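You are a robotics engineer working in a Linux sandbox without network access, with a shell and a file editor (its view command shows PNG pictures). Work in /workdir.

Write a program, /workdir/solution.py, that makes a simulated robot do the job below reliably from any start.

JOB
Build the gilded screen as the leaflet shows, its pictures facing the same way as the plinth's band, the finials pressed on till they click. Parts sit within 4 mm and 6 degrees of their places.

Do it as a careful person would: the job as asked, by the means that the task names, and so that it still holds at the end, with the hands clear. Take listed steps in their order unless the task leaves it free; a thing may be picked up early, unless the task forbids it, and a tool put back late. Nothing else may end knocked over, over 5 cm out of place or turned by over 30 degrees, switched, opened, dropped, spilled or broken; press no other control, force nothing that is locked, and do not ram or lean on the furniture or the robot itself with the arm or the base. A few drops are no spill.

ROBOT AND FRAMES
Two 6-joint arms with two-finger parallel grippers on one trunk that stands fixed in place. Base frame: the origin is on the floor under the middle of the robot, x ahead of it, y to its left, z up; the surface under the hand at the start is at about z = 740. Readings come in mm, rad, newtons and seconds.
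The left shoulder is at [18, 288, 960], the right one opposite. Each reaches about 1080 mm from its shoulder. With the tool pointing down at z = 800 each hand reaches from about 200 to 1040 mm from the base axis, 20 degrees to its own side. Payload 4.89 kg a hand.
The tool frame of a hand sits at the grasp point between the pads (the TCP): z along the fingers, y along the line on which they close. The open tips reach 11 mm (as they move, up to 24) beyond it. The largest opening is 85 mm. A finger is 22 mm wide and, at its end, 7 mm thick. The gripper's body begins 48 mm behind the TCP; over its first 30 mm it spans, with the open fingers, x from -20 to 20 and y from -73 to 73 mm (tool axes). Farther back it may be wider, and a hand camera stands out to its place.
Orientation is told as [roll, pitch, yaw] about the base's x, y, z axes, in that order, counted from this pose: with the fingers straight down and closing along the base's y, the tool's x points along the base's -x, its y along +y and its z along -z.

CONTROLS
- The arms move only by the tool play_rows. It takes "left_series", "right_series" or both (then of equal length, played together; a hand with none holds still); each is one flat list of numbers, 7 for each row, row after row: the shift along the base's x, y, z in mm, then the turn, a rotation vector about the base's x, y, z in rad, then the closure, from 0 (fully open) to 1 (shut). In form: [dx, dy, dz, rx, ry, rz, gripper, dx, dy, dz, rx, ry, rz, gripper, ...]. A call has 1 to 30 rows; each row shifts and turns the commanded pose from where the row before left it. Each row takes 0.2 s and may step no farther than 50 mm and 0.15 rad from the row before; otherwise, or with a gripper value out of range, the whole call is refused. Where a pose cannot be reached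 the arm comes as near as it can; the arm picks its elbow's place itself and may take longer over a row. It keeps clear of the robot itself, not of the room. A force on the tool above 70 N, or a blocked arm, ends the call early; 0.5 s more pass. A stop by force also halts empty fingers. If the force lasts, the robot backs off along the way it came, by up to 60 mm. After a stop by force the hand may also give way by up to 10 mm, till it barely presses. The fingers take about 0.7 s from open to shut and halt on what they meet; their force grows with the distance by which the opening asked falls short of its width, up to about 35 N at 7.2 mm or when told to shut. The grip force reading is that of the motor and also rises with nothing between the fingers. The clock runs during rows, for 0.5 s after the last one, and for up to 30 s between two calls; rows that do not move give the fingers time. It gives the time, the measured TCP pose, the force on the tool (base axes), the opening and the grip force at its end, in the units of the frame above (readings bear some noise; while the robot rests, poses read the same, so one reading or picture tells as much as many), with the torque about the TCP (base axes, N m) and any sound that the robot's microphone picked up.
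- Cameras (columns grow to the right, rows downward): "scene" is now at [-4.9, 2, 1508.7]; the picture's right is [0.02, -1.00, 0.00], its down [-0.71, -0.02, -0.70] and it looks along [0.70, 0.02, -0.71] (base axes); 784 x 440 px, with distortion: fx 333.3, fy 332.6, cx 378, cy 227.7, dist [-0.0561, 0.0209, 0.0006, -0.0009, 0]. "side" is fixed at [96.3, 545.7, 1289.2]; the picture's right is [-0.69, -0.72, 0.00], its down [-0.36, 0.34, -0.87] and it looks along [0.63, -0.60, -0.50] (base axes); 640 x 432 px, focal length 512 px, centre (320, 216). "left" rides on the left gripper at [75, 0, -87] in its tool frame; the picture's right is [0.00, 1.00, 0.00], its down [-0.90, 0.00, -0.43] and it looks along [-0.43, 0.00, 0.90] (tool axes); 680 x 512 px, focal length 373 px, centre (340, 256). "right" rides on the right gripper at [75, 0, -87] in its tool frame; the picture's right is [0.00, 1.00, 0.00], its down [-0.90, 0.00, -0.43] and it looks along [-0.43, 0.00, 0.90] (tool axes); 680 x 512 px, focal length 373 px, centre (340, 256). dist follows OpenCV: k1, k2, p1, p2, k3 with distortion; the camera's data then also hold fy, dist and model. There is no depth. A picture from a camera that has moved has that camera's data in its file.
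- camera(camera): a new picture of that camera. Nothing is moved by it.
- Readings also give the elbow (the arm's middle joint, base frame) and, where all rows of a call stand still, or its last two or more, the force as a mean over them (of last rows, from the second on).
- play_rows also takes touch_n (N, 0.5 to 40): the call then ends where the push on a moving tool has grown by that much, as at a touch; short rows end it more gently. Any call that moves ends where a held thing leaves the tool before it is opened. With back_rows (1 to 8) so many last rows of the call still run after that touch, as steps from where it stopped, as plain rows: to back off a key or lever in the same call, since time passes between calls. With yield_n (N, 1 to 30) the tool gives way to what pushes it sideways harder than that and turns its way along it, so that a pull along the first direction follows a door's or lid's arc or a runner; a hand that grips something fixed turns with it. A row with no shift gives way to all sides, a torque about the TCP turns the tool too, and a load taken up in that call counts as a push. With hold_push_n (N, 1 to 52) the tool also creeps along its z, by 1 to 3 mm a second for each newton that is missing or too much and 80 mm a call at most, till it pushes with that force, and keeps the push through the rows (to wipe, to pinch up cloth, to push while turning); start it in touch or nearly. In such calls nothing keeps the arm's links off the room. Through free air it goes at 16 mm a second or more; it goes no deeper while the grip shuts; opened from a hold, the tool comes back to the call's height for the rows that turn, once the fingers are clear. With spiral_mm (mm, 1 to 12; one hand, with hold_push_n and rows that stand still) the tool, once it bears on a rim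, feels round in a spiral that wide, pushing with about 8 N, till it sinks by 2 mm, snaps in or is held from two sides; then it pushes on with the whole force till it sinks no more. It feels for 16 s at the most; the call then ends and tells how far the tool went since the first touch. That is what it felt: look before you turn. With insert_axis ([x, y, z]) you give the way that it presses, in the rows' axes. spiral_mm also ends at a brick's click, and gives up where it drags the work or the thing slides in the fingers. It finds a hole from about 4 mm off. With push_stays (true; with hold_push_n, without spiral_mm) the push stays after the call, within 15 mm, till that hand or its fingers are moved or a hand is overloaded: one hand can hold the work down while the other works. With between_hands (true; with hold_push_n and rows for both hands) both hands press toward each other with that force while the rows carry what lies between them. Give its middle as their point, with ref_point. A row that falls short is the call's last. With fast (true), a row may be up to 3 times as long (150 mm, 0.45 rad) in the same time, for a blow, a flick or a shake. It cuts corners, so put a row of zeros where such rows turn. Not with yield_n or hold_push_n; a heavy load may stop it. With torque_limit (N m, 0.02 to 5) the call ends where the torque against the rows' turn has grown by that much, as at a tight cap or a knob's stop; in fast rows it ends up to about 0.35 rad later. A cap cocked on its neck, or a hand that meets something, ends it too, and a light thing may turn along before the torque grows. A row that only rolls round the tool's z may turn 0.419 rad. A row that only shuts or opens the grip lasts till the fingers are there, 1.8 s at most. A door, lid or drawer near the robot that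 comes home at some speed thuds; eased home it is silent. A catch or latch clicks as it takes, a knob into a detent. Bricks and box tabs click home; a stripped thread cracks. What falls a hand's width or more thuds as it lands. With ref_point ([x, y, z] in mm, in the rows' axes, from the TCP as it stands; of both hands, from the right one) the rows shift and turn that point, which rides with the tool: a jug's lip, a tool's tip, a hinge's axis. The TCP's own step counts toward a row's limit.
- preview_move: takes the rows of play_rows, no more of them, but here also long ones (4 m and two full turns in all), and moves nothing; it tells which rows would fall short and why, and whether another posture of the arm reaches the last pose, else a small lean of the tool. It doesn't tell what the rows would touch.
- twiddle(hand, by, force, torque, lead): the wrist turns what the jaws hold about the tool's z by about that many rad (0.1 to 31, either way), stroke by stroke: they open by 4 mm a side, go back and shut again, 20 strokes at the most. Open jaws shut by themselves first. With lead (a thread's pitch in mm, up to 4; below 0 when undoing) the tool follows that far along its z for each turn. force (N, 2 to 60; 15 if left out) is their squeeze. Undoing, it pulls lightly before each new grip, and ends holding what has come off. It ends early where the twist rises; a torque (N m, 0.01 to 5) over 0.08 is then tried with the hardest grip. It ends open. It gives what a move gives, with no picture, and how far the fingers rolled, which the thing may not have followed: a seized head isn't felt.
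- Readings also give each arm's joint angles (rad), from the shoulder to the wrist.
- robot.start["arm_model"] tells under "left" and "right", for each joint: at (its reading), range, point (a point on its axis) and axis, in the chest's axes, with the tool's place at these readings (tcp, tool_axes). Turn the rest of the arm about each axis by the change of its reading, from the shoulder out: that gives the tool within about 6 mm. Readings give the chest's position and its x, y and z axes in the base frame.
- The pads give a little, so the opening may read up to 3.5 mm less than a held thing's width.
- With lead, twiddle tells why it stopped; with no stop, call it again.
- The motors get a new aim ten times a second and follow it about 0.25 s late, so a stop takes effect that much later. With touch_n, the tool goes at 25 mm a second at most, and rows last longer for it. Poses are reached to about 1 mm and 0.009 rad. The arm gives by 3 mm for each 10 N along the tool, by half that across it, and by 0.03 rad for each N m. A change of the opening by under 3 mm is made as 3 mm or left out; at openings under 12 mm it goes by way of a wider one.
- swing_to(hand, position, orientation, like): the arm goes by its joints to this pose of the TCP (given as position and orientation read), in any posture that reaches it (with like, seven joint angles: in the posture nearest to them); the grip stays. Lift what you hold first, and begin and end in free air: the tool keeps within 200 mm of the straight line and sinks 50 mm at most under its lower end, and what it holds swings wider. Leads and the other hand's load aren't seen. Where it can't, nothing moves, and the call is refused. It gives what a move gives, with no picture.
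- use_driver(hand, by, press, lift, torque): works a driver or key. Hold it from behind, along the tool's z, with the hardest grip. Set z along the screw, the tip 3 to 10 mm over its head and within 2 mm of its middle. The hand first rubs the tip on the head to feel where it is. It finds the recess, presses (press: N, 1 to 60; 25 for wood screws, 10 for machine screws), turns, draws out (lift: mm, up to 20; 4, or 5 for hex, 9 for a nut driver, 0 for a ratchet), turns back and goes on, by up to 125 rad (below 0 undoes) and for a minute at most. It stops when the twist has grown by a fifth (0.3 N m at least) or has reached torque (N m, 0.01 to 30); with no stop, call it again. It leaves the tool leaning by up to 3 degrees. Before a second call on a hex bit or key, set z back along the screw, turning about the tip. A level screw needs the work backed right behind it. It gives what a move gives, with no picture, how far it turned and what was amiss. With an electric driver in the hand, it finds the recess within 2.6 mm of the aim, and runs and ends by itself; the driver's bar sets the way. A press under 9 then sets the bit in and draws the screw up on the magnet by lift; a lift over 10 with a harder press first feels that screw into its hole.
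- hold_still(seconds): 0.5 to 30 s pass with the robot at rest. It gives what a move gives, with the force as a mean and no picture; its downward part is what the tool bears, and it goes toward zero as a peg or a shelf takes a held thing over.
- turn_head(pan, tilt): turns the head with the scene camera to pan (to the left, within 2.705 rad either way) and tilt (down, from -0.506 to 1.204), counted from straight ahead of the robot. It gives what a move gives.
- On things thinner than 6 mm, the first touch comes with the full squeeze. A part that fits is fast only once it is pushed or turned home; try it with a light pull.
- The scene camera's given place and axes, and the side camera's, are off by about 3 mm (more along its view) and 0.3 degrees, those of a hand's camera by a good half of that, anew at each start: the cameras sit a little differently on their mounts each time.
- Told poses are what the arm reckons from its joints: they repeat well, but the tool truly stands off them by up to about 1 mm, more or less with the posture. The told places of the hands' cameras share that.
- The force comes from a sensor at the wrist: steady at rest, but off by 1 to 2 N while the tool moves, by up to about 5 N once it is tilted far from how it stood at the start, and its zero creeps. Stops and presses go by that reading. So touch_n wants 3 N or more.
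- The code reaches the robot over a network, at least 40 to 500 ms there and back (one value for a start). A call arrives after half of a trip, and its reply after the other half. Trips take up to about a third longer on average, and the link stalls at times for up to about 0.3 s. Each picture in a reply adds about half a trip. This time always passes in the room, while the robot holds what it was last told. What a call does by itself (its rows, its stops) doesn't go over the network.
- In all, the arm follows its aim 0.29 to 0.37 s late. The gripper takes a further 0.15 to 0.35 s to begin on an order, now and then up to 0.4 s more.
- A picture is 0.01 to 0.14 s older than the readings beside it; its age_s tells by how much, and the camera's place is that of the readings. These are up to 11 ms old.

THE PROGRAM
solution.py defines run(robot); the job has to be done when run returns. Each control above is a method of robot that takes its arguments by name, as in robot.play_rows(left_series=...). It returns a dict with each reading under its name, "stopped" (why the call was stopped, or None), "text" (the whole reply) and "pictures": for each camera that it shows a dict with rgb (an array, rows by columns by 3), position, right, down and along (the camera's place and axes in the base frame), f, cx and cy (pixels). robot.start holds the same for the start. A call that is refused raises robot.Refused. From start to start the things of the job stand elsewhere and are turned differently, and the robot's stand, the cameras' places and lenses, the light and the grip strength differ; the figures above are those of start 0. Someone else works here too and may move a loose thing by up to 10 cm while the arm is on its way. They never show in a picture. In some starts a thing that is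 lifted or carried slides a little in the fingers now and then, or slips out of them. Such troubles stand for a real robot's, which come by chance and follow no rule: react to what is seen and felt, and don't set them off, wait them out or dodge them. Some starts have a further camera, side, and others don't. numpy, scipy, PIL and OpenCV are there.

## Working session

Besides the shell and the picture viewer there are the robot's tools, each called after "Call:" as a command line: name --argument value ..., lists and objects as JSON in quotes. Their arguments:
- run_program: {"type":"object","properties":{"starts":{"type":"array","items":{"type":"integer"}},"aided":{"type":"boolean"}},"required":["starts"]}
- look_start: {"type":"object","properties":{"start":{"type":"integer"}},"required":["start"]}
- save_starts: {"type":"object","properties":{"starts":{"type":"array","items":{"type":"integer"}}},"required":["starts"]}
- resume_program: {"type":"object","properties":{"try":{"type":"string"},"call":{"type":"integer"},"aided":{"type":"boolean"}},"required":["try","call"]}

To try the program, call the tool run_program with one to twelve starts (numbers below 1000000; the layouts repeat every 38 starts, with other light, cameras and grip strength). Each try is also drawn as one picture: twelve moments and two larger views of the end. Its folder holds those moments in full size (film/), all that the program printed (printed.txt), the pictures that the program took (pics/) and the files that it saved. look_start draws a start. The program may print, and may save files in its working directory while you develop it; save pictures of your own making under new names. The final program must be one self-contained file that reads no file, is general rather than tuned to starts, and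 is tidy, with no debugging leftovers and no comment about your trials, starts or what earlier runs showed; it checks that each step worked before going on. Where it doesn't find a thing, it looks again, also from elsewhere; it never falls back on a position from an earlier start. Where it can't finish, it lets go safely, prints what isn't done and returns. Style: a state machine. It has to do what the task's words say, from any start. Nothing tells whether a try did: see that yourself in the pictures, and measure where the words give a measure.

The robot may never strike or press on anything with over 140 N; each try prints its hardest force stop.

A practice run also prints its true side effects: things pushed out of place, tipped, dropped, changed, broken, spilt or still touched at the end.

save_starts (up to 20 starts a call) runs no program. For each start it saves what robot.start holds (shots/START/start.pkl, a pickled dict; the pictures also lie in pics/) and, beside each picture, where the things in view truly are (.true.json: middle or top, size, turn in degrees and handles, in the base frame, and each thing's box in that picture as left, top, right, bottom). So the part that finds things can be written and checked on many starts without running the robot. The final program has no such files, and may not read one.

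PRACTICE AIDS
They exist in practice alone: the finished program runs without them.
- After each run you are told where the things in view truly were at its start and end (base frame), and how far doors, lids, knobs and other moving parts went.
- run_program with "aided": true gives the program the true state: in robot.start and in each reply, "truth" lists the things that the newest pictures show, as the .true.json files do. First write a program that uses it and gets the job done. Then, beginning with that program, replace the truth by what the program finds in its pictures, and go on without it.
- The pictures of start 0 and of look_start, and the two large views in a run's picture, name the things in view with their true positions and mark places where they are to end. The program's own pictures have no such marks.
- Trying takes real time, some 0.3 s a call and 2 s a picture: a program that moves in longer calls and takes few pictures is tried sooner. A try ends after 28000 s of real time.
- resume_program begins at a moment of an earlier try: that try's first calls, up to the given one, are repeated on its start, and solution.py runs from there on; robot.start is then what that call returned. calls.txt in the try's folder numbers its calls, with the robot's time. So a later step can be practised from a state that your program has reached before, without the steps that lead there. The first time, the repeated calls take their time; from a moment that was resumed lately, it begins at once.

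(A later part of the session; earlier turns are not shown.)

```bash
cd /workdir && ls && wc -l src/* && cat src/a_head.py src/b_geom.py src/c_shape.py src/d_arm.py
```

```text
build.py
cal005.npy
cases.py
dev.py
dv.py
e1.py
e2.py
e3.py
e4.py
lg.sh
lib0.py
mont.py
pics
pl005.npy
rp.py
runs
shots
sim.py
solution.py
solution_x.py
src
src_v1
src_v2
src_v3
src_v4
start0
sub.py
t1.py
t10.py
t11.py
t12.py
t13.py
t14.py
t15.py
t16.py
t17.py
t18.py
t19.py
t2.py
t20.py
t21.py
t22.py
t23.py
t24.py
t25.py
t26.py
t27.py
t28.py
t29.py
t3.py
t30.py
t31.py
t32.py
t33.py
t34.py
t35.py
t36.py
t37.py
t38.py
t39.py
t4.py
t40.py
t41.py
t42.py
t43.py
t44.py
t45.py
t46.py
t47.py
t48.py
t49.py
t5.py
t50.py
t51.py
t52.py
t53.py
t54.py
t55.py
t56.py
t57.py
t58.py
t59.py
t6.py
t60.py
t61.py
t7.py
t8.py
t9.py
tr.sh
v
x1.py
x2.py
x3.py
    15 src/a_head.py
   148 src/b_geom.py
    94 src/c_shape.py
   116 src/d_arm.py
   235 src/d_parts.py
   232 src/e_view.py
   340 src/f_hand.py
   376 src/g_scene.py
   250 src/h_plan.py
   438 src/j_job.py
   105 src/z_dev.py
  2349 total
"""Builds the gilded screen: posts, green panels, rails, pictures, beam, finials, crest.

Every part is found by fitting its outline to pictures of the hand cameras, is measured again
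in the fingers before it is set in, and is looked at once more when it has been let go.
Lengths are in mm and angles in rad; a pose is a 4 x 4 matrix in the robot's base frame.
"""
import copy
import enum
import functools
import itertools

import cv2
import numpy as np
from scipy.spatial.transform import Rotation


# ------------------------------------------------------------------ poses and boxes

X, Y, Z = np.eye(3)
QUARTER = np.pi / 2


def pose(position=(0, 0, 0), turn=(0, 0, 0)):
    """A pose from a position and a rotation vector or matrix."""
    turn = np.asarray(turn, float)
    result = np.eye(4)
    result[:3, :3] = turn if turn.ndim == 2 else cv2.Rodrigues(turn)[0]
    result[:3, 3] = position
    return result


def spin(axis, angle):
    return pose(turn=np.asarray(axis, float) * angle)


def inverse(frame):
    return np.linalg.inv(frame)


def apply(frame, points):
    return np.asarray(points, float) @ frame[:3, :3].T + frame[:3, 3]


def shifted(frame, shift):
    """The pose moved along the base's axes."""
    return pose(shift) @ frame


def turn_between(start, end):
    """The rotation vector, in the base's axes, that leads from one pose to another."""
    return Rotation.from_matrix(end[:3, :3] @ start[:3, :3].T).as_rotvec()


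def unit(vector):
    return vector / (np.linalg.norm(vector, axis=-1, keepdims=True) + 1e-12)


def norm(vector):
    return float(np.linalg.norm(vector))


def cross(a, b):
    """The cross product of two single vectors; much quicker than numpy's."""
    return np.array([a[1] * b[2] - a[2] * b[1], a[2] * b[0] - a[0] * b[2], a[0] * b[1] - a[1] * b[0]])


def box(x, y, z, frame=None):
    """A box, as its pose and half sizes, from its ranges along the axes of a frame."""
    ranges = np.array([x, y, z], float)
    middle = pose(ranges.mean(1))
    return (middle if frame is None else frame @ middle), np.abs(ranges[:, 1] - ranges[:, 0]) / 2


def placed(frame, boxes):
    return [(frame @ middle, half) for middle, half in boxes]


def corners(boxes):
    signs = np.array(list(itertools.product((-1, 1), repeat=3)))
    return np.vstack([apply(middle, signs * half) for middle, half in boxes])


def in_boxes(points, boxes):
    """The points in the frame of each box (3 x boxes x points), and the half sizes."""
    frames, half = map(np.array, zip(*boxes))
    local = frames[:, :3, :3].swapaxes(1, 2) @ (points.T - frames[:, :3, 3:])
    return np.ascontiguousarray(local.swapaxes(0, 1)), half.T[..., None]


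def distance_to(points, boxes):
    """How far each point is from the nearest box; below 0 inside."""
    if not boxes:
        return np.full(len(points), np.inf)
    local, half = in_boxes(points, boxes)
    beyond = np.abs(local) - half
    return (np.linalg.norm(np.maximum(beyond, 0), axis=0) + np.minimum(beyond.max(0), 0)).min(0)


def hidden(eye, points, boxes, shrink=0.15):
    """Which of the points the boxes hide from the eye."""
    if not boxes or not len(points):
        return np.zeros(len(points), bool)
    if len(points) > 2000:
        return np.concatenate([hidden(eye, half, boxes, shrink) for half in np.array_split(points, 2)])
    local, half = in_boxes(np.vstack([eye, points]), boxes)
    pace = 1 / (local[..., 1:] - local[..., :1] + 1e-9)
    middle, depth = -local[..., :1] * pace, (half - shrink) * np.abs(pace)
    enter, leave = (middle - depth).max(0), (middle + depth).min(0)
    return (np.maximum(enter, 0) < np.minimum(leave, 1)).any(0)


def in_sight(eye, point, radius, boxes):
    """Those boxes that may hide something within radius of a point."""
    if not boxes:
        return []
    local, half = in_boxes(np.linspace(eye, point, int(norm(point - eye) / 20) + 2), boxes)
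    near = (np.abs(local) - half).max(0).min(1) < radius + 10
    return [solid for solid, keep in zip(boxes, near) if keep]


def gaps(movers, obstacles):
    """How far each moving box is at least from the nearest obstacle; below 0 where they overlap."""
    (first, half), (second, other) = (map(np.array, zip(*boxes)) for boxes in (movers, obstacles))
    turn = first[:, None, :3, :3].swapaxes(2, 3) @ second[:, :3, :3]
    apart = (second[:, :3, 3] - first[:, None, :3, 3]) @ first[:, :3, :3]
    half, other = np.broadcast_arrays(half[:, None], other)
    result = np.full(apart.shape[:2], -np.inf)
    for beyond in (np.abs(apart) - half - np.einsum('abij,abj->abi', np.abs(turn), other),
                   np.abs(np.einsum('abi,abij->abj', apart, turn)) - other
                   - np.einsum('abi,abij->abj', half, np.abs(turn))):
        result = np.maximum(result, np.linalg.norm(np.maximum(beyond, 0), axis=2)
                            + np.minimum(beyond.max(2), 0))
    near = result < 25
    axes = unit(np.cross(np.eye(3)[:, None], turn[near].swapaxes(1, 2)[:, None]).reshape(-1, 9, 3))
    beyond = (np.abs(axes @ apart[near][..., None]) - np.abs(axes) @ half[near][..., None]
              - np.abs(axes @ turn[near]) @ other[near][..., None])[..., 0]
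    beyond[np.linalg.norm(axes, axis=2) < 0.5] = -np.inf
    result[near] = np.maximum(result[near], beyond.max(1, initial=-np.inf))
    return result.min(1)


def facing(position, along, across):
    """The pose whose z points along one direction, with its y as near as can be to another."""
    side = unit(cross(across, along))
    return pose(position, np.stack([side, cross(along, side), along], 1))


def heading(angle):
    return np.array([np.cos(angle), np.sin(angle), 0.0])


def angle_between(first, second):
    return float(np.arccos(np.clip(first @ second, -1, 1)))


def lattice(*ranges):
    """All shifts made of steps along some directions; each range is (direction, extent, step)."""
    shifts = np.zeros((1, 3))
    for direction, extent, step in ranges:
        steps = np.arange(-round(extent / step), round(extent / step) + 1) * step
        shifts = (shifts[:, None] + steps[None, :, None] * direction).reshape(-1, 3)
    return shifts


# ------------------------------------------------------------------ shapes

def line(start, end, step=2.5):
    """Points along a straight edge, each with its direction."""
    start, end = np.array(start, float), np.array(end, float)
    count = max(2, round(norm(end - start) / step))
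    share = (np.arange(count) + 0.5)[:, None] / count
    return np.hstack([start + share * (end - start), np.tile(unit(end - start), (count, 1))])


def circle(radius, frame, count=20):
    angle = (np.arange(count) + 0.5) * 2 * np.pi / count
    outward = np.stack([np.cos(angle), np.sin(angle), 0 * angle], 1)
    return np.hstack([apply(frame, radius * outward), np.cross(Z, outward) @ frame[:3, :3].T])


def box_edges(solid, step=2.5):
    middle, half = solid
    edges = []
    for axis in range(3):
        for signs in itertools.product((-1, 1), repeat=2):
            start, end = (apply(middle, np.insert(signs, axis, side) * half) for side in (-1, 1))
            edges.append(line(start, end, min(max(step, half[axis] / 12), 6)))
    return np.vstack(edges)


class Lathe:
    """A body of revolution about the z axis of a frame; its profile lists (z, radius)."""

    def __init__(self, profile, frame=np.eye(4), count=24):
        self.frame = frame
        profile = np.array(profile, float)
        run = unit(np.diff(profile, axis=0))
        normals = np.stack([-run[:, 1], run[:, 0]], 1)
        self.flanks = np.array([
            [*(a + (b - a) * (i + 0.5) / parts), *normal]
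            for a, b, normal in zip(profile, profile[1:], normals) if abs(normal[1]) > 0.1
            for parts in [max(1, round(norm(b - a) / 1.5))] for i in range(parts)])
        self.rings = np.vstack([circle(r, pose((0, 0, z)), count) for z, r in profile[1:-1]])
        self.before, self.after = np.repeat(normals[:-1], count, 0), np.repeat(normals[1:], count, 0)

    def outline(self, eye):
        """The silhouette and the creases that an eye sees."""
        eye = apply(inverse(self.frame), eye)
        z, radius, axial, radial = self.flanks.T
        cosine = (radius - axial / radial * (eye[2] - z)) / (np.hypot(*eye[:2]) + 1e-9)
        edges = []
        for side in (-1, 1):
            angle = np.arctan2(eye[1], eye[0]) + side * np.arccos(np.clip(cosine, -1, 1))
            cos, sin = np.cos(angle), np.sin(angle)
            edges.append(np.stack([radius * cos, radius * sin, z, -axial * cos, -axial * sin, radial],
                                  1)[np.abs(cosine) < 0.98])
        sight = eye - self.rings[:, :3]
        sight = np.stack([sight[:, 2], (sight * np.cross(self.rings[:, 3:], Z)).sum(1)], 1)
        first, second = (sight * self.before).sum(1) > 0, (sight * self.after).sum(1) > 0
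        sharp = (self.before * self.after).sum(1) < 0.3
        edges = np.vstack(edges + [self.rings[(first != second) | (sharp & first)]])
        return np.hstack([apply(self.frame, edges[:, :3]), edges[:, 3:] @ self.frame[:3, :3].T])


class Shape:
    """A part made of boxes and turned bodies, with marks: further lines on its faces."""

    def __init__(self, boxes=(), lathes=(), marks=(), cores=(), hull=()):
        self.lathes = lathes
        self.cores = list(boxes) + list(cores)
        self.hull = list(hull) or list(boxes)
        self.edges = np.vstack([self.true_edges(solid, list(boxes)) for solid in boxes]
                               + list(marks) + [np.zeros((0, 6))])
        self.points = np.vstack([self.edges[:, :3]] + [apply(lathe.frame, lathe.rings[:, :3]) for lathe in lathes])
        self.reach = max((norm(middle[:3, 3]) + norm(half) for middle, half in self.hull), default=0)

    @staticmethod
    def true_edges(solid, boxes):
        """The edges of one box that remain edges when all boxes are joined."""
        edges = box_edges(solid)
        first = np.roll(np.abs(edges[:, 3:]), 1, 1) * 0.05
        second = np.roll(first, 1, 1)
        filled = sum((distance_to(edges[:, :3] + a * first + b * second, boxes) < 0).astype(int)
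                     for a in (-1, 1) for b in (-1, 1))
        return edges[filled % 2 == 1]

    def within(self, boxes):
        """The same shape, partly hidden by boxes that go with it."""
        shape = copy.copy(self)
        shape.cores = self.cores + boxes
        return shape

    def outline(self, eye, every=1):
        """Points and directions of the edges that an eye in the part's frame sees."""
        edges = np.vstack([self.edges] + [lathe.outline(eye) for lathe in self.lathes])[::every]
        return edges[~hidden(eye, edges[:, :3], self.cores)]



# ------------------------------------------------------------------ the robot's build

WIDEST = 85.0
CAMERA = np.array([75.0, 0.0, -87.0])


def finger_tip(opening):
    """How far the finger tips reach beyond the TCP."""
    return np.sqrt(57.15 ** 2 - (opening / 2 - 6) ** 2) - 33


def finger_boxes(opening):
    """The fingers and their linkage, in the tool's frame."""
    pad, tip, outer = opening / 2, finger_tip(opening), 63 + opening / 8
    boxes = [box((-20, 20), (-outer, outer), (-90, -48))]
    for side in (-1, 1):
        boxes += [box((-11, 11), side * np.array([pad, pad + 7.5]), (tip - 38, tip)),
                  box((-8, 8), side * np.array([pad + 7, pad + 14]), (tip - 38, tip - 6)),
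                  box((-17, 17), side * np.array([pad, pad + 32]), (tip - 55, tip - 36)),
                  box((-20, 20), side * np.array([pad, (pad + 36 + outer) / 2]), (-60, tip - 54))]
    return boxes


HAND_BOXES = [box((-38, 38), (-38, 38), (-200, -97)), box((-56, 30), (-17, 17), (-128, -84)),
              box((30, 104), (-19, 19), (-135, -81))]


def gripper_boxes(tool, opening):
    return placed(tool, finger_boxes(opening) + HAND_BOXES)


def pad_marks(opening):
    """The lines on the finger pads by which a hand's camera is calibrated."""
    pad, tip = opening / 2 + 0.4, finger_tip(opening)
    marks = []
    for side in (-1, 1):
        marks += [line((x, side * (pad + y), tip - 35.5), (x, side * (pad + y), tip - 5), 1.5)
                  for x, y in ((-10.9, 0), (11, 1.3), (11, 6.6))]
        marks += [line((-6, side * pad, tip), (6, side * pad, tip), 1.5),
                  line((-9, side * pad, tip - 37.5), (9, side * pad, tip - 37.5), 2),
                  line((11, side * (pad + 1.8), tip - 37.5), (11, side * (pad + 6.1), tip - 37.5), 0.7)]
    return Shape(marks=marks)


def link(start, end, across, radius):
    """A box round one link of an arm."""
    frame = facing((start + end) / 2, unit(end - start), across)
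    return frame, np.array([radius, radius, norm(end - start) / 2 + radius])


class Arm:
    """Where the links of one arm stand for a pose of its tool, with the elbow up."""

    UPPER, FORE, WRIST, HAND, OFFSET = 425.0, 392.0, 100.0, 242.0, 134.0
    BEND = 4.74

    def __init__(self, base):
        self.base = base
        self.offset = -np.sign(base[1]) * self.OFFSET

    def wrist(self, position, along):
        """The wrist's centre, the axis of the elbow, and the tool's x when it is not twisted."""
        centre = position - self.HAND * along
        x, y, _ = centre - self.base
        across = heading(np.arctan2(y, x) - np.arcsin(self.offset / max(np.hypot(x, y), 150)) + QUARTER)
        return centre, across, unit(cross(across, along))

    def twist(self, tool):
        _, _, zero = self.wrist(tool[:3, 3], tool[:3, 2])
        return np.arctan2(-zero @ tool[:3, 1], zero @ tool[:3, 0])

    def forearm(self, centre, across, zero):
        """The two ends of the forearm: at the elbow and at the wrist."""
        end = centre + self.WRIST * zero - self.offset * across
        reach, ahead = norm(end - self.base), unit(end - self.base)
        foot = min((self.UPPER ** 2 - self.FORE ** 2 + reach ** 2) / (2 * reach), self.UPPER)
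        return self.base + foot * ahead + np.sqrt(self.UPPER ** 2 - foot ** 2) * cross(ahead, across), end

    def spare(self, tool):
        """About how many mm the pose lies inside what the arm reaches in this posture."""
        centre, across, zero = self.wrist(tool[:3, 3], tool[:3, 2])
        elbow, end = self.forearm(centre, across, zero)
        reach, ahead = norm(end - self.base), cross(across, Z)
        bend = (QUARTER + np.arctan2(elbow[2] - end[2], (end - elbow) @ ahead)
                + np.arctan2(-zero[2], -zero @ ahead))
        return min(self.UPPER + self.FORE - 6 - reach, reach - 260, centre[0] - 240, 500 * (self.BEND - bend),
                   300 * (2.98 - abs(self.twist(tool))), 600 * (0.92 - abs(across @ tool[:3, 2])),
                   300 * (0.3 - tool[2, 2]))

    def boxes(self, tool):
        centre, across, zero = self.wrist(tool[:3, 3], tool[:3, 2])
        elbow, end = self.forearm(centre, across, zero)
        knuckle, aside = centre + self.WRIST * zero, self.offset * across
        return [link(centre, centre + 30 * tool[:3, 2], zero, 44), link(centre, knuckle, across, 44),
                link(knuckle, end, zero, 44), link(elbow, end, across, 48),
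                link(self.base + aside, elbow + aside, across, 62)]

    def path(self, start, goal, step, turn=0.13):
        """Poses on a straight line, turning the way that keeps the wrist within its range."""
        swing = unit(np.cross(start[:3, 2], goal[:3, 2])) * angle_between(start[:3, 2], goal[:3, 2])
        first, last = self.twist(start), self.twist(goal)
        count = 1 + int(norm(goal[:3, 3] - start[:3, 3]) / step)
        while True:
            poses = [start]
            for share in np.arange(1, count + 1) / count:
                position = start[:3, 3] + share * (goal[:3, 3] - start[:3, 3])
                along = pose(turn=share * swing)[:3, :3] @ start[:3, 2]
                zero = self.wrist(position, along)[2]
                poses.append(facing(position, along, cross(along, zero))
                             @ spin(Z, first + share * (last - first)))
            most = max(norm(turn_between(a, b)) for a, b in zip(poses, poses[1:]))
            if most <= turn or count > 150:
                return poses[1:]
            count = int(count * most / turn) + 1
```

```bash
cd /workdir && cat src/d_parts.py src/e_view.py
```

```text
# ------------------------------------------------------------------ the kit

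# The jig's frame lies in the middle of the plinth's top; the band faces its -x.
PITCH = 82.0
POST_YS = PITCH * np.array([-1.5, -0.5, 0.5, 1.5])
BAY_YS = PITCH * np.array([-1.0, 0.0, 1.0])
BOARD_TOP, TABLE_TOP = -30.0, -42.0


def frame_marks(corner, first, second, step=2.0):
    """The four sides of a rectangle."""
    corners = np.array(corner, float) + np.array([0 * first, first, first + second, second, 0 * first])
    return np.vstack([line(a, b, step) for a, b in zip(corners, corners[1:])])


def spots(middle, *ranges):
    return np.array(middle, float) + lattice(*ranges)


PLINTH = Shape([box((-50, 50), (-150, 150), (BOARD_TOP, 0))],
               marks=[frame_marks((-8.6, y - 6.1, 0), 17.2 * X, 12.2 * Y, 1.2) for y in POST_YS]
               + [frame_marks((-50, -140, -20), 280 * Y, 16 * Z, 8)],
               cores=[box((x - 12, x + 12), (y - 19, y + 19), (BOARD_TOP, BOARD_TOP + 6))
                      for x in (-48, 48) for y in (-141, 141)])
BOARD = box((-168, 130), (-395, 400), (TABLE_TOP, BOARD_TOP))
CLUTTER = [box((-130, 130), (y, 1200), (TABLE_TOP, TABLE_TOP + height)) for y, height in ((465, 55), (495, 115))]
UNSEEN = box((350, 1500), (-1200, 1200), (0, 960))
TABLE = box((-600, 900), (-1200, 1200), (TABLE_TOP - 100, TABLE_TOP))
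LEAFLET = Shape(marks=[frame_marks((0, -210, 0), 420 * Y, 297 * Z, 8)],
                hull=[box((-12, 110), (-228, 228), (-30, 315))])


class Grasp:
    """A pose of the tool in a part's frame, with the part's width there and a cost."""

    def __init__(self, tool, width, cost):
        self.tool, self.width, self.cost = tool, width, cost


def pinch(closing, width, anchors, bites, cost=0.0, count=24):
    """Grasps that close along one axis of a part, coming from all round that axis.

    Each anchor is (point, cost); each bite is (how far the tips reach past the point, how far
    the point lies beside the pads' middle, cost).
    """
    first = -Z if abs(closing[2]) < 0.5 else X
    grasps = []
    for angle, side, (point, far), (depth, aside, poor) in itertools.product(
            np.arange(count) * 2 * np.pi / count, (1, -1), anchors, bites):
        tool = facing(point, apply(spin(closing, angle), first), side * closing)
        grasps.append(Grasp(tool @ pose((aside, 0, depth - finger_tip(width))), width, cost + far + poor))
    return grasps


class Rest:
    """A way in which a part stands or lies, with a point of it that then shows a telling paint."""

    def __init__(self, turn, height, paint, key, holder=(), fallen=False):
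        self.frame = shifted(turn, -apply(turn, key))
        self.key_height = height - self.frame[2, 3]
        self.paint, self.holder, self.fallen = paint, list(holder), fallen


class Kind:
    """One sort of part, in the frame that it has in the finished screen.

    paints:  (paint, points, normal) of its faces
    rests:   the ways in which it can stand or lie, the usual one first
    twins:   the turns that leave it looking the same
    stroke:  how far above its seat it first meets what takes it
    sinks:   how far it may slide down its grooves by itself where the hand can't follow
    peek:    how far in front of its slot it is first held, since it hides the slot from its hand
    """

    def __init__(self, name, count, shape, paints, rests, grasps, twins, stroke, sinks=0, peek=0):
        self.name, self.count, self.shape, self.paints = name, count, shape, paints
        self.rests, self.grasps, self.twins = rests, grasps, twins
        self.stroke, self.sinks, self.peek = stroke, sinks, peek
        self.centre = shape.hull[0][0][:3, 3]
        self.radius = norm(shape.hull[0][1])
        points = corners(shape.hull)
        self.sole = points[points[:, 2] < points[:, 2].min() + 1]

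    def levers(self, frame, axes):
        """How far the part reaches out from each of three axes through its centre."""
        arms = (corners(self.shape.hull) - self.centre) @ frame[:3, :3].T
        return np.array([np.linalg.norm(np.cross(arms, axis), axis=1).max() for axis in axes[:3, :3].T])

    def sigma(self, frame, level, upright):
        """Bounds on shifts and turns for a part whose ends are unsure by so many mm."""
        turns = np.array([upright, upright, level]) / self.levers(frame, UPRIGHT)
        return np.array([level, level, upright, *np.minimum(turns, 0.15)])

    def slack(self, scale):
        """Bounds on how the part may have slid between the pads, along and about the tool's axes."""
        rocking = 0.06 if self is FINIAL else 0.01
        return np.array([3 * scale, 0.5, 3 * scale, rocking, 0.06 * scale, rocking])

    def moved(self, first, second):
        """How far the ends of the part have moved between two poses; a finial may have rolled."""
        points = [(0, 0, 0), (0, 0, 35)] if self is FINIAL else corners(self.shape.hull)
        return np.linalg.norm(apply(first, points) - apply(second, points), axis=1).max()


UPRIGHT, HALF_TURN = np.eye(4), spin(Z, np.pi)
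ON_BACK, ON_FACE, ON_SIDE = spin(Y, QUARTER), spin(Y, -QUARTER), spin(X, QUARTER)
LOW_BITES = [(0, 0), (4, 0.5), (-4, 0.5)]


def bites(*depths):
    """Bites of these depths, the first being the best, in the pads' middle or beside it."""
    return [(depth, aside, 0.4 * rank + cost) for rank, depth in enumerate(depths)
            for aside, cost in LOW_BITES]


def post():
    flanges = [box(side * np.array(x), (-11, 11), z) for side in (-1, 1)
               for x, z in (((4.7, 11), (0, 124)), ((7, 11), (124, 130)))]
    shape = Shape(flanges + [box((-4.7, 4.7), (-6, 6), (0, 130)), box((-8, 8), (-5.5, 5.5), (-20, 0))],
                  [Lathe([(130, 0), (130, 4), (156, 4), (160, 2.2), (160, 0)], count=10)],
                  [line((x, y, 6), (x, y, 125), 4) for x in (-11, 11) for y in (-6.25, 6.25)],
                  hull=[box((-11, 11), (-11, 11), (0, 130)), box((-4, 4), (-4, 4), (130, 160)),
                        box((-8, 8), (-5.5, 5.5), (-20, 0))])
    paints = [('gilt', spots((0, 0, 146), (Z, 8, 4)), None)]
    paints += [('gilt', spots((11 * side, 0, 70), (Z, 45, 15)), side * X) for side in (-1, 1)]
    anchors = [((0, 0, z), cost) for z, cost in ((116, 0), (100, 1), (65, 2), (30, 3))]
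    return Kind('post', 4, shape, paints,
                [Rest(UPRIGHT, 26, 'gilt', (-11, 0, 45), [box((-17, 17), (-28, 28), (-26, 0))]),
                 *(Rest(turn, 11, 'gilt', (0, 0, 146), fallen=True) for turn in (ON_BACK, ON_SIDE))],
                pinch(X, 22, anchors, bites(20, 9)) + pinch(Y, 22, anchors, bites(20, 9), 1.0),
                [UPRIGHT, HALF_TURN], stroke=20)


def panel(name, count, paint, height, stroke, sinks, stripes=(), rear='pale'):
    shape = Shape([box((-4, 4), (-34, 34), (0, height))],
                  marks=[line((-4, y, 2), (-4, y, height - 2), 3) for y in (-32, 32)]
                  + [line((-4, -30, z), (-4, 30, z), 4) for z in stripes])
    face = np.vstack([spots((-4, y, height / 2 + 4), (Z, height / 2 - 12, 4)) for y in (-27, 27)])
    top = [((0, y, height), abs(y) / 5) for y in (0, -6, 6)]
    grasps = (pinch(X, 8, top, [(20, 0, 0), (13, 0, 0.3), (10, 0, 0.8)], count=72)
              + pinch(X, 8, [((0, -22, height / 2), 0), ((0, 22, height / 2), 0), ((0, 0, 8), 0)],
                      [(10, 0, 0)], 2.0)
              + pinch(Y, 68, [((0, 0, z), 0) for z in (12, height / 2, height - 12)],
                      [(12, 0, 0), (2.8, 0, 1.0)], 2.0))
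    key = (-4, 24, height - 13)
    return Kind(name, count, shape, [(paint, face, -X)] + [(paint, face * (-1, 1, 1), X)] * (rear == paint),
                [Rest(UPRIGHT, 4, paint, key, [box((-12, 12), (-42.5, 42.5), (-4, 12))]),
                 Rest(ON_BACK, 4, paint, key, fallen=True),
                 Rest(ON_FACE, 4, rear, (4, 0, height / 2), fallen=True)],
                grasps, [UPRIGHT], stroke, sinks)


def rail():
    shape = Shape([box((-9, 9), (-28, 28), (0, 16)), box((-4, 4), (-34, 34), (0, 16))],
                  marks=[circle(2, pose((x, y, 8), QUARTER * Y), 4) for x in (-9, 9)
                         for y in np.arange(-3, 4) * 7.5])
    along = [((0, y, 8), abs(y) / 8) for y in (0, -17, 17)]
    paints = [('gilt', spots((6.5 * side, 0, 8 + 8 * up), (Y, 20, 10)), up * Z) for side in (-1, 1) for up in (-1, 1)]
    paints += [('gilt', spots((9 * side, 0, z), (Y, 20, 10)), side * X) for side in (-1, 1) for z in (3.5, 12.5)]
    return Kind('rail', 3, shape, paints,
                [Rest(turn, height, 'shiny', (0, 0, 8))
                 for turn, height in ((UPRIGHT, 0), (ON_BACK, 9), (spin(X, 0.33), 8.5))],
                pinch(X, 18, along, bites(5.5, 2.5, -1)) + pinch(Z, 16, along, bites(6.5, 3, 0), 0.5)
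                + pinch(Y, 68, along[:1], bites(5.5, 2.5, -1), 1.5),
                [UPRIGHT, HALF_TURN], stroke=90, sinks=22)


def beam():
    marks = [circle(4.55, pose((0, y, 18)), 14) for y in POST_YS]
    marks.append(frame_marks((-4.3, -12.25, 18), 8.6 * X, 24.5 * Y, 1.5))
    along = [((0, y, 9), abs(y) / 15) for y in (0, -15, 15, -40, 40, -70, 70)]
    return Kind('beam', 1, Shape([box((-14, 14), (-145, 145), (0, 18))], marks=marks),
                [('dark', spots((0, 0, 9) + 9 * side * Z, (X, 9, 9), (Y, 120, 30)), side * Z) for side in (-1, 1)],
                [Rest(UPRIGHT, 0, 'dark', (0, 22, 18)), Rest(ON_BACK, 14, 'gilt', (-14, 0, 9), fallen=True)],
                pinch(X, 28, along, bites(6.5, 3.5, 0, -4.2)) + pinch(Z, 18, along, bites(11, 4), 0.5),
                [UPRIGHT, HALF_TURN], stroke=30, peek=45)


def finial():
    profile = [(0, 0), (0, 9), (12, 9), (15, 10.1), (18.5, 10.4), (21.5, 10.1), (26, 7.7), (30, 4.7), (35, 0)]
    shape = Shape(lathes=[Lathe(profile)],
                  hull=[box((-9.5, 9.5), (-9.5, 9.5), (0, 27)), box((-4, 4), (-4, 4), (27, 35))])
    round_bites = [(8.7, 0, 0), (14, 0, 0.1), (6, 0, 0.8)] + [
        (depth, side * aside, cost) for depth, aside, cost in ((7, 2.5, 0.3), (6.2, 5, 0.7)) for side in (-1, 1)]
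    grasps = [grasp for angle in np.arange(12) * np.pi / 12
              for grasp in pinch(heading(angle), 20.8, [((0, 0, 18), 0)], round_bites)]
    grasps += pinch(Z, 35, [((0, 0, 17.5), 0)], bites(8, 6) + [(6, 7, 1), (6, -7, 1)], 2.0)
    return Kind('finial', 4, shape, [('gilt', spots((0, 0, 15), (Z, 9, 3)), None)],
                [Rest(spin(Y, 1.484), 9, 'gilt', (0, 0, 15)), Rest(UPRIGHT, 0, 'gilt', (0, 0, 15))],
                grasps, [spin(Z, angle) for angle in np.arange(24) * np.pi / 12], stroke=12)


def crest():
    sun, tenon = pose((0, 0, 28.5), QUARTER * Y), box((-4, 4), (-12, 12), (-12, 0))
    turns = [sun @ spin(Z, angle) for angle in np.arange(12) * np.pi / 6]
    rays = [line(apply(turn, (12.5, 2.3 * side, face)), apply(turn, (20, 0.2 * side, face)))
            for turn in turns for side in (-1, 1) for face in (-4, 4)]
    shape = Shape([box((-4.5, 4.5), (-20, 20), (0, 7.5)), tenon], [Lathe([(-4, 0), (-4, 25), (4, 25), (4, 0)], sun, 60)],
                  rays, [box((-24, 24), (-6.4, 6.4), (-4, 4), turn) for turn in turns[:6]],
                  hull=[box((-4, 4), (-25, 25), (0, 53.5)), tenon])
    rim = circle(23, sun, 8)[:, :3]
    disc = [((0, 0, 28.5), 0)]
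    return Kind('crest', 1, shape, [('gilt', rim, None)],
                [Rest(UPRIGHT, 17, 'gilt', (0, 0, 51), [box((-12, 12), (-21, 21), (-17, 0))]),
                 Rest(ON_BACK, 4, 'gilt', (0, 0, 51), fallen=True)],
                pinch(X, 8, disc, [(-3, 0, 0), (-12, 0, 1)]) + pinch(Y, 50, disc, [(2.8, 0, 0), (10, 0, 0)], 2.0),
                [UPRIGHT, HALF_TURN], stroke=12, peek=30)


POST, RAIL, BEAM, FINIAL, CREST = post(), rail(), beam(), finial(), crest()
GREEN = panel('green panel', 3, 'green', 40, stroke=130, sinks=40, stripes=(34, 36.5), rear='green')
LILY, OLIVE, STAR = (panel(name, 1, paint, 73, stroke=74, sinks=0) for name, paint in (
    ('lily panel', 'red'), ('olive panel', 'gilt'), ('star panel', 'blue')))
KINDS = [POST, GREEN, LILY, STAR, OLIVE, CREST, BEAM, RAIL, FINIAL]


class Slot:
    """A place in the screen; its anchors are the slots of the parts that take this one."""

    def __init__(self, kind, y, z, anchors=()):
        self.kind, self.seat, self.anchors = kind, pose((0, y, z)), anchors
        self.joint = np.array([0, y, z + kind.stroke + kind.sole[0, 2]])
        self.filled = self.done = False


def leaflet_steps():
    """The slots, step by step as the leaflet shows them."""
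    posts = [Slot(POST, y, 0) for y in POST_YS]
    top = Slot(BEAM, 0, 130, posts)
    greens, rails, pictures = ([Slot(kind, y, z, posts[i:i + 2]) for i, (y, kind) in enumerate(zip(BAY_YS, kinds))]
                               for z, kinds in ((0, [GREEN] * 3), (40, [RAIL] * 3), (56, [STAR, OLIVE, LILY])))
    finials = [Slot(FINIAL, y, 148, [anchor]) for y, anchor in zip(POST_YS, posts)]
    return [posts, greens, rails, pictures, [top], finials, [Slot(CREST, 0, 148, [top])]]

# ------------------------------------------------------------------ pictures

BINS = 12
SPREADS = (0, 1, 2, 3, 5)
CONTRAST = np.float32([1.2, 1.2, 1.0])
NEUTRAL = (0.08, 0.08, 4.8)

# Each paint by its gold, red and light, counted from those of the bare board.
PAINTS = {
    'gilt': lambda gold, red, light: (gold > 0.16) & (red > -0.12) & (red < 0.45),
    'pale': lambda gold, red, light: (gold > 0.05) & (red > -0.12) & (red < 0.16),
    'shiny': lambda gold, red, light: ((gold > 0.16) | (gold > 0.04) & (light > 0.2)) & (abs(red) < 0.3),
    'dark': lambda gold, red, light: (gold < -0.05) & (gold > -0.3) & (red > -0.06) & (light < 0.2),
    'green': lambda gold, red, light: (gold > 0.15) & (red < -0.15),
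    'red': lambda gold, red, light: (gold < -0.15) & (red > 0.45),
    'blue': lambda gold, red, light: (gold < -0.17) & (red < 0.02)}


def sample(image, pixels):
    """Reads an image between its pixels; the last axis of pixels holds column and row."""
    flat = pixels.reshape(-1, 2).astype(np.float32) - 0.5
    rows = len(flat) // 1024 + 1
    grid = np.resize(flat, (rows, 1024, 2))
    values = cv2.remap(image, grid, None, cv2.INTER_LINEAR, borderMode=cv2.BORDER_REPLICATE)
    return values.reshape(rows * 1024, -1)[:len(flat)].reshape(pixels.shape[:-1] + image.shape[2:])


class View:
    """One picture with its camera's pose and the boxes that stand in its way."""

    def __init__(self, picture, correction=np.eye(4), fingers=(), blockers=(), neutral=NEUTRAL):
        axes = np.stack([picture[name] for name in ('right', 'down', 'along')], 1)
        self.told = pose(picture['position'], Rotation.from_matrix(axes).as_matrix())
        self.camera, self.doubt = self.told @ correction, np.array([2, 2, 2, 0.004, 0.004, 0.005])
        self.focal = np.float32([picture['f'], picture.get('fy', picture['f'])])
        self.centre = np.float32([picture['cx'], picture['cy']])
        self.distortion = picture.get('dist')
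        self.blockers = list(blockers)
        rgb = picture['rgb'].astype(np.float32)
        self.size = np.array(rgb.shape[1::-1])
        light = np.log(cv2.GaussianBlur(rgb.mean(2), (0, 0), 0.7) + 25)
        red, green, blue = cv2.split(np.log(cv2.GaussianBlur(rgb, (0, 0), 1.0) + 10))
        self.tint = cv2.merge([green - blue - 0.9 * (red - green), red - green, light])
        self.neutral = neutral
        self.strengths = {}
        self.fingers = self.depths(fingers)

    def depths(self, boxes):
        """For every second pixel: how deep in the picture the nearest of the boxes lies."""
        grid = np.stack(np.meshgrid(*(np.arange(1, size + 1, 2) for size in self.size)), -1)
        rays = np.dstack([(grid - self.centre) / self.focal, np.ones(grid.shape[:2])]).astype(np.float32)
        depth = np.full(grid.shape[:2], np.inf, np.float32)
        for middle, half in boxes:
            camera = (inverse(middle) @ self.camera).astype(np.float32)
            ray = rays @ camera[:3, :3].T + 1e-9
            low, high = (-half - camera[:3, 3]) / ray, (half - camera[:3, 3]) / ray
            enter, leave = np.minimum(low, high).max(2), np.maximum(low, high).min(2)
            depth = np.where((0 < enter) & (enter < leave), np.minimum(depth, np.float32(enter + 0.3)), depth)
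        return depth

    @property
    def eye(self):
        return self.camera[:3, 3]

    def lens(self, right, down, along):
        """The column and row at which a point appears, from its place in the camera's frame."""
        scale = 1 / np.maximum(along, 1)
        if self.distortion is not None:
            square = np.minimum((right ** 2 + down ** 2) * scale ** 2, 4)
            scale = scale * (1 + self.distortion[0] * square + self.distortion[1] * square ** 2)
        return right * scale * self.focal[0] + self.centre[0], down * scale * self.focal[1] + self.centre[1]

    def pixels(self, points):
        return np.stack(self.lens(*points.T), 1)

    def project(self, points):
        return self.pixels(apply(inverse(self.camera), points))

    def inside(self, pixels, border=4):
        return ((pixels > border) & (pixels < self.size - border)).all(-1)

    def sees(self, points, blockers=()):
        local = apply(inverse(self.camera), points)
        pixels = self.pixels(local)
        seen = (local[:, 2] > 20) & self.inside(pixels)
        columns, rows = pixels[seen].astype(int).T
        seen[seen] = local[seen, 2] < self.fingers[rows // 2, columns // 2]
        seen[seen] = ~hidden(self.eye, points[seen], self.blockers + list(blockers))
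        return seen

    def shows(self, paint, points):
        """Which of the points appear in this paint."""
        return PAINTS[paint](*(sample(self.tint, self.project(points)) - self.neutral).T)

    def outline(self, shape, frame, blockers=(), every=1):
        """The visible edge points of a part, in its own frame, and their normals in the picture."""
        edges = shape.outline(apply(inverse(frame), self.eye), every)
        edges = edges[self.sees(apply(frame, edges[:, :3]), blockers)]
        points = apply(frame, edges[:, :3])
        run = self.project(points + edges[:, 3:] @ frame[:3, :3].T) - self.project(points)
        length = np.linalg.norm(run, axis=1)
        keep = length * np.linalg.norm(points - self.eye, axis=1) > 0.2 * self.focal[0]
        return edges[keep, :3], (run[:, ::-1] * (1, -1))[keep] / length[keep, None]

    def strength(self, spread):
        """For each direction and pixel: how clearly an edge lies within spread pixels (0 to 255).

        A map for a wide spread has half as many rows and columns.
        """
        if spread not in self.strengths:
            dx = cv2.Sobel(self.tint * CONTRAST, cv2.CV_32F, 1, 0, scale=1 / 8)
            dy = cv2.Sobel(self.tint * CONTRAST, cv2.CV_32F, 0, 1, scale=1 / 8)
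            xx, xy, yy = (cv2.GaussianBlur(v.sum(2), (0, 0), 0.6) for v in (dx * dx, dx * dy, dy * dy))
            maps = []
            for angle in np.arange(BINS) * np.pi / BINS:
                cos, sin = np.float32(np.cos(angle)), np.float32(np.sin(angle))
                across = np.maximum(cos * cos * xx + 2 * cos * sin * xy + sin * sin * yy, 0)
                edge = np.maximum(np.sqrt(across) - 1.5 * np.sqrt(np.abs(xx + yy - across)), 0) ** 2
                edge = edge / (edge + 0.035 ** 2)
                if spread:
                    edge = cv2.GaussianBlur(cv2.dilate(edge, np.ones((2 * spread + 1,) * 2)),
                                            (0, 0), 0.6 * spread)
                if spread > 1:
                    edge = cv2.resize(edge, None, fx=0.5, fy=0.5, interpolation=cv2.INTER_AREA)
                maps.append(np.pad(np.uint8(255 * edge[1:-1, 1:-1]), 1))
            self.strengths[spread] = np.stack(maps)
        return self.strengths[spread]

    def score(self, points, normals, shifts, spread):
        """For each shift of some edge points: how many of them lie within spread mm of an edge."""
        if not len(points):
            return np.zeros(len(shifts))
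        local = np.float32(apply(inverse(self.camera), points).T)
        pixels = spread * self.focal[0] / local[2].mean()
        strength = self.strength(min(SPREADS, key=lambda size: abs(size - pixels)))
        bins = np.round(np.arctan2(normals[:, 1], normals[:, 0]) * BINS / np.pi).astype(np.int32) % BINS
        seen = self.lens(*(local[:, None] + np.float32(shifts @ self.camera[:3, :3]).T[..., None]))
        _, height, width = strength.shape
        columns, rows = (np.clip(place * np.float32(width / self.size[0]), 0, size - 1).astype(np.int32)
                         for place, size in zip(seen, (width, height)))
        return strength.take((bins * height + rows) * width + columns).sum(1, np.int32) / 255

    def nearest_edges(self, pixels, normals, reach):
        """Along each normal: the offset to the likeliest edge, and how clear it is (0 to 1)."""
        offsets = np.arange(-reach - 1.5, reach + 1.6, 0.5)
        spots = pixels[:, None] + offsets[None, :, None] * normals[:, None]
        along = (normals[:, ::-1] * (1, -1))[:, None]
        profile = sum(sample(self.tint, spots + side * along) for side in (-1, 0, 1)) * CONTRAST / 3
        slope = np.linalg.norm(profile[:, 4:] - profile[:, :-4], axis=2) / 2
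        left, middle, right = slope[:, :-2], slope[:, 1:-1], slope[:, 2:]
        offsets = offsets[3:-3]
        clear = middle ** 2 / (middle ** 2 + 0.03 ** 2) * ((middle >= left) & (middle > right))
        best = (clear * np.exp(-0.5 * (offsets / reach) ** 2)).argmax(1)
        rows = np.arange(len(best))
        bend = np.minimum((left - 2 * middle + right)[rows, best], -1e-6)
        fine = np.clip(0.25 * (left - right)[rows, best] / bend, -0.25, 0.25)
        return offsets[best] + fine, clear[rows, best]


def nudge(change):
    """A small pose from a shift and a rotation vector."""
    return pose(change[:3], change[3:])


def adjust(terms, sigma, reaches):
    """Least squares on edges, near zero by sigma.

    Each term is (view, shape, blockers, relative), where relative(unknowns) is the pose of the
    shape in the frame of the view's camera. Returns the unknowns and each term's matched and
    expected number of edge points.
    """
    sigma = np.asarray(sigma, float)
    unknowns = np.zeros(len(sigma))
    for reach in reaches:
        rows, misses, weights, matches = [], [], [], []
        for view, shape, blockers, relative in terms:
            frame = relative(unknowns)
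            points, normals = view.outline(shape, view.camera @ frame, blockers)
            if not len(points):
                matches.append((0.0, 0))
                continue
            pixels = view.pixels(apply(frame, points))
            miss, clear = view.nearest_edges(pixels, normals, reach)
            moved = [view.pixels(apply(relative(unknowns + step), points))
                     for step in np.diag(sigma * 1e-3)]
            rows.append(((np.array(moved) - pixels) * normals).sum(2).T * 1e3)
            misses.append(miss)
            weights.append(clear)
            matches.append((float((clear * np.exp(-0.5 * (miss / 0.8) ** 2)).sum()), len(points)))
        if rows:
            rows, misses, weights = np.vstack(rows), np.concatenate(misses), np.concatenate(weights)
            step = np.zeros(len(sigma))
            for _ in range(4):
                robust = weights / (1 + ((misses - rows @ step) / (0.4 * reach)) ** 2) ** 2 * 2 / reach
                normal = (rows.T * robust) @ rows + np.eye(len(sigma))
                step = np.linalg.solve(normal, (rows.T * robust) @ misses - unknowns / sigma)
            unknowns = unknowns + step * sigma
    return unknowns, np.array(matches)


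def refine(shape, frame, views, sigma, blockers=(), axes=np.eye(4), centre=(0, 0, 0),
           reaches=(3, 3, 2, 2, 1.5, 1.5)):
    """Fits a part's pose to pictures; returns the pose and the share of its edges that match.

    sigma bounds the shifts along and turns about the given axes (the base's by default).
    """
    pivot = pose(apply(frame, centre), axes[:3, :3])
    rest = inverse(pivot) @ frame
    terms = [(view, shape, in_sight(view.eye, pivot[:3, 3], shape.reach, blockers),
              lambda change, seen=inverse(view.camera) @ pivot: seen @ nudge(change) @ rest)
             for view in views]
    change, matches = adjust(terms, sigma, reaches)
    return pivot @ nudge(change) @ rest, matches[:, 0].sum() / (matches[:, 1].sum() + 5)


def scan(shape, frames, shifts, views, spread, blockers=(), most=200, pull=0.0):
    """Tries each pose with each shift; returns (score, pose) of its best shift, best first.

    Each mm of shift costs pull, which settles what the pictures leave open.
    """
    found, traced = [], None
    in_way = [in_sight(view.eye, frames[0][:3, 3], shape.reach, blockers) for view in views]
    for frame in frames:
        if traced is None or np.abs(frame - traced)[:3, :3].max() > 0.17:
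            traced, outlines = frame, [view.outline(shape, frame, solids, 1 + len(shape.edges) // most)
                                       for view, solids in zip(views, in_way)]
        total = sum(view.score(apply(frame, points), normals, shifts, spread)
                    for view, (points, normals) in zip(views, outlines))
        total = total / (5 + sum(len(points) for points, _ in outlines)) - pull * np.linalg.norm(shifts, axis=1)
        found.append((total.max(), shifted(frame, shifts[total.argmax()])))
    return sorted(found, key=lambda entry: -entry[0])
```

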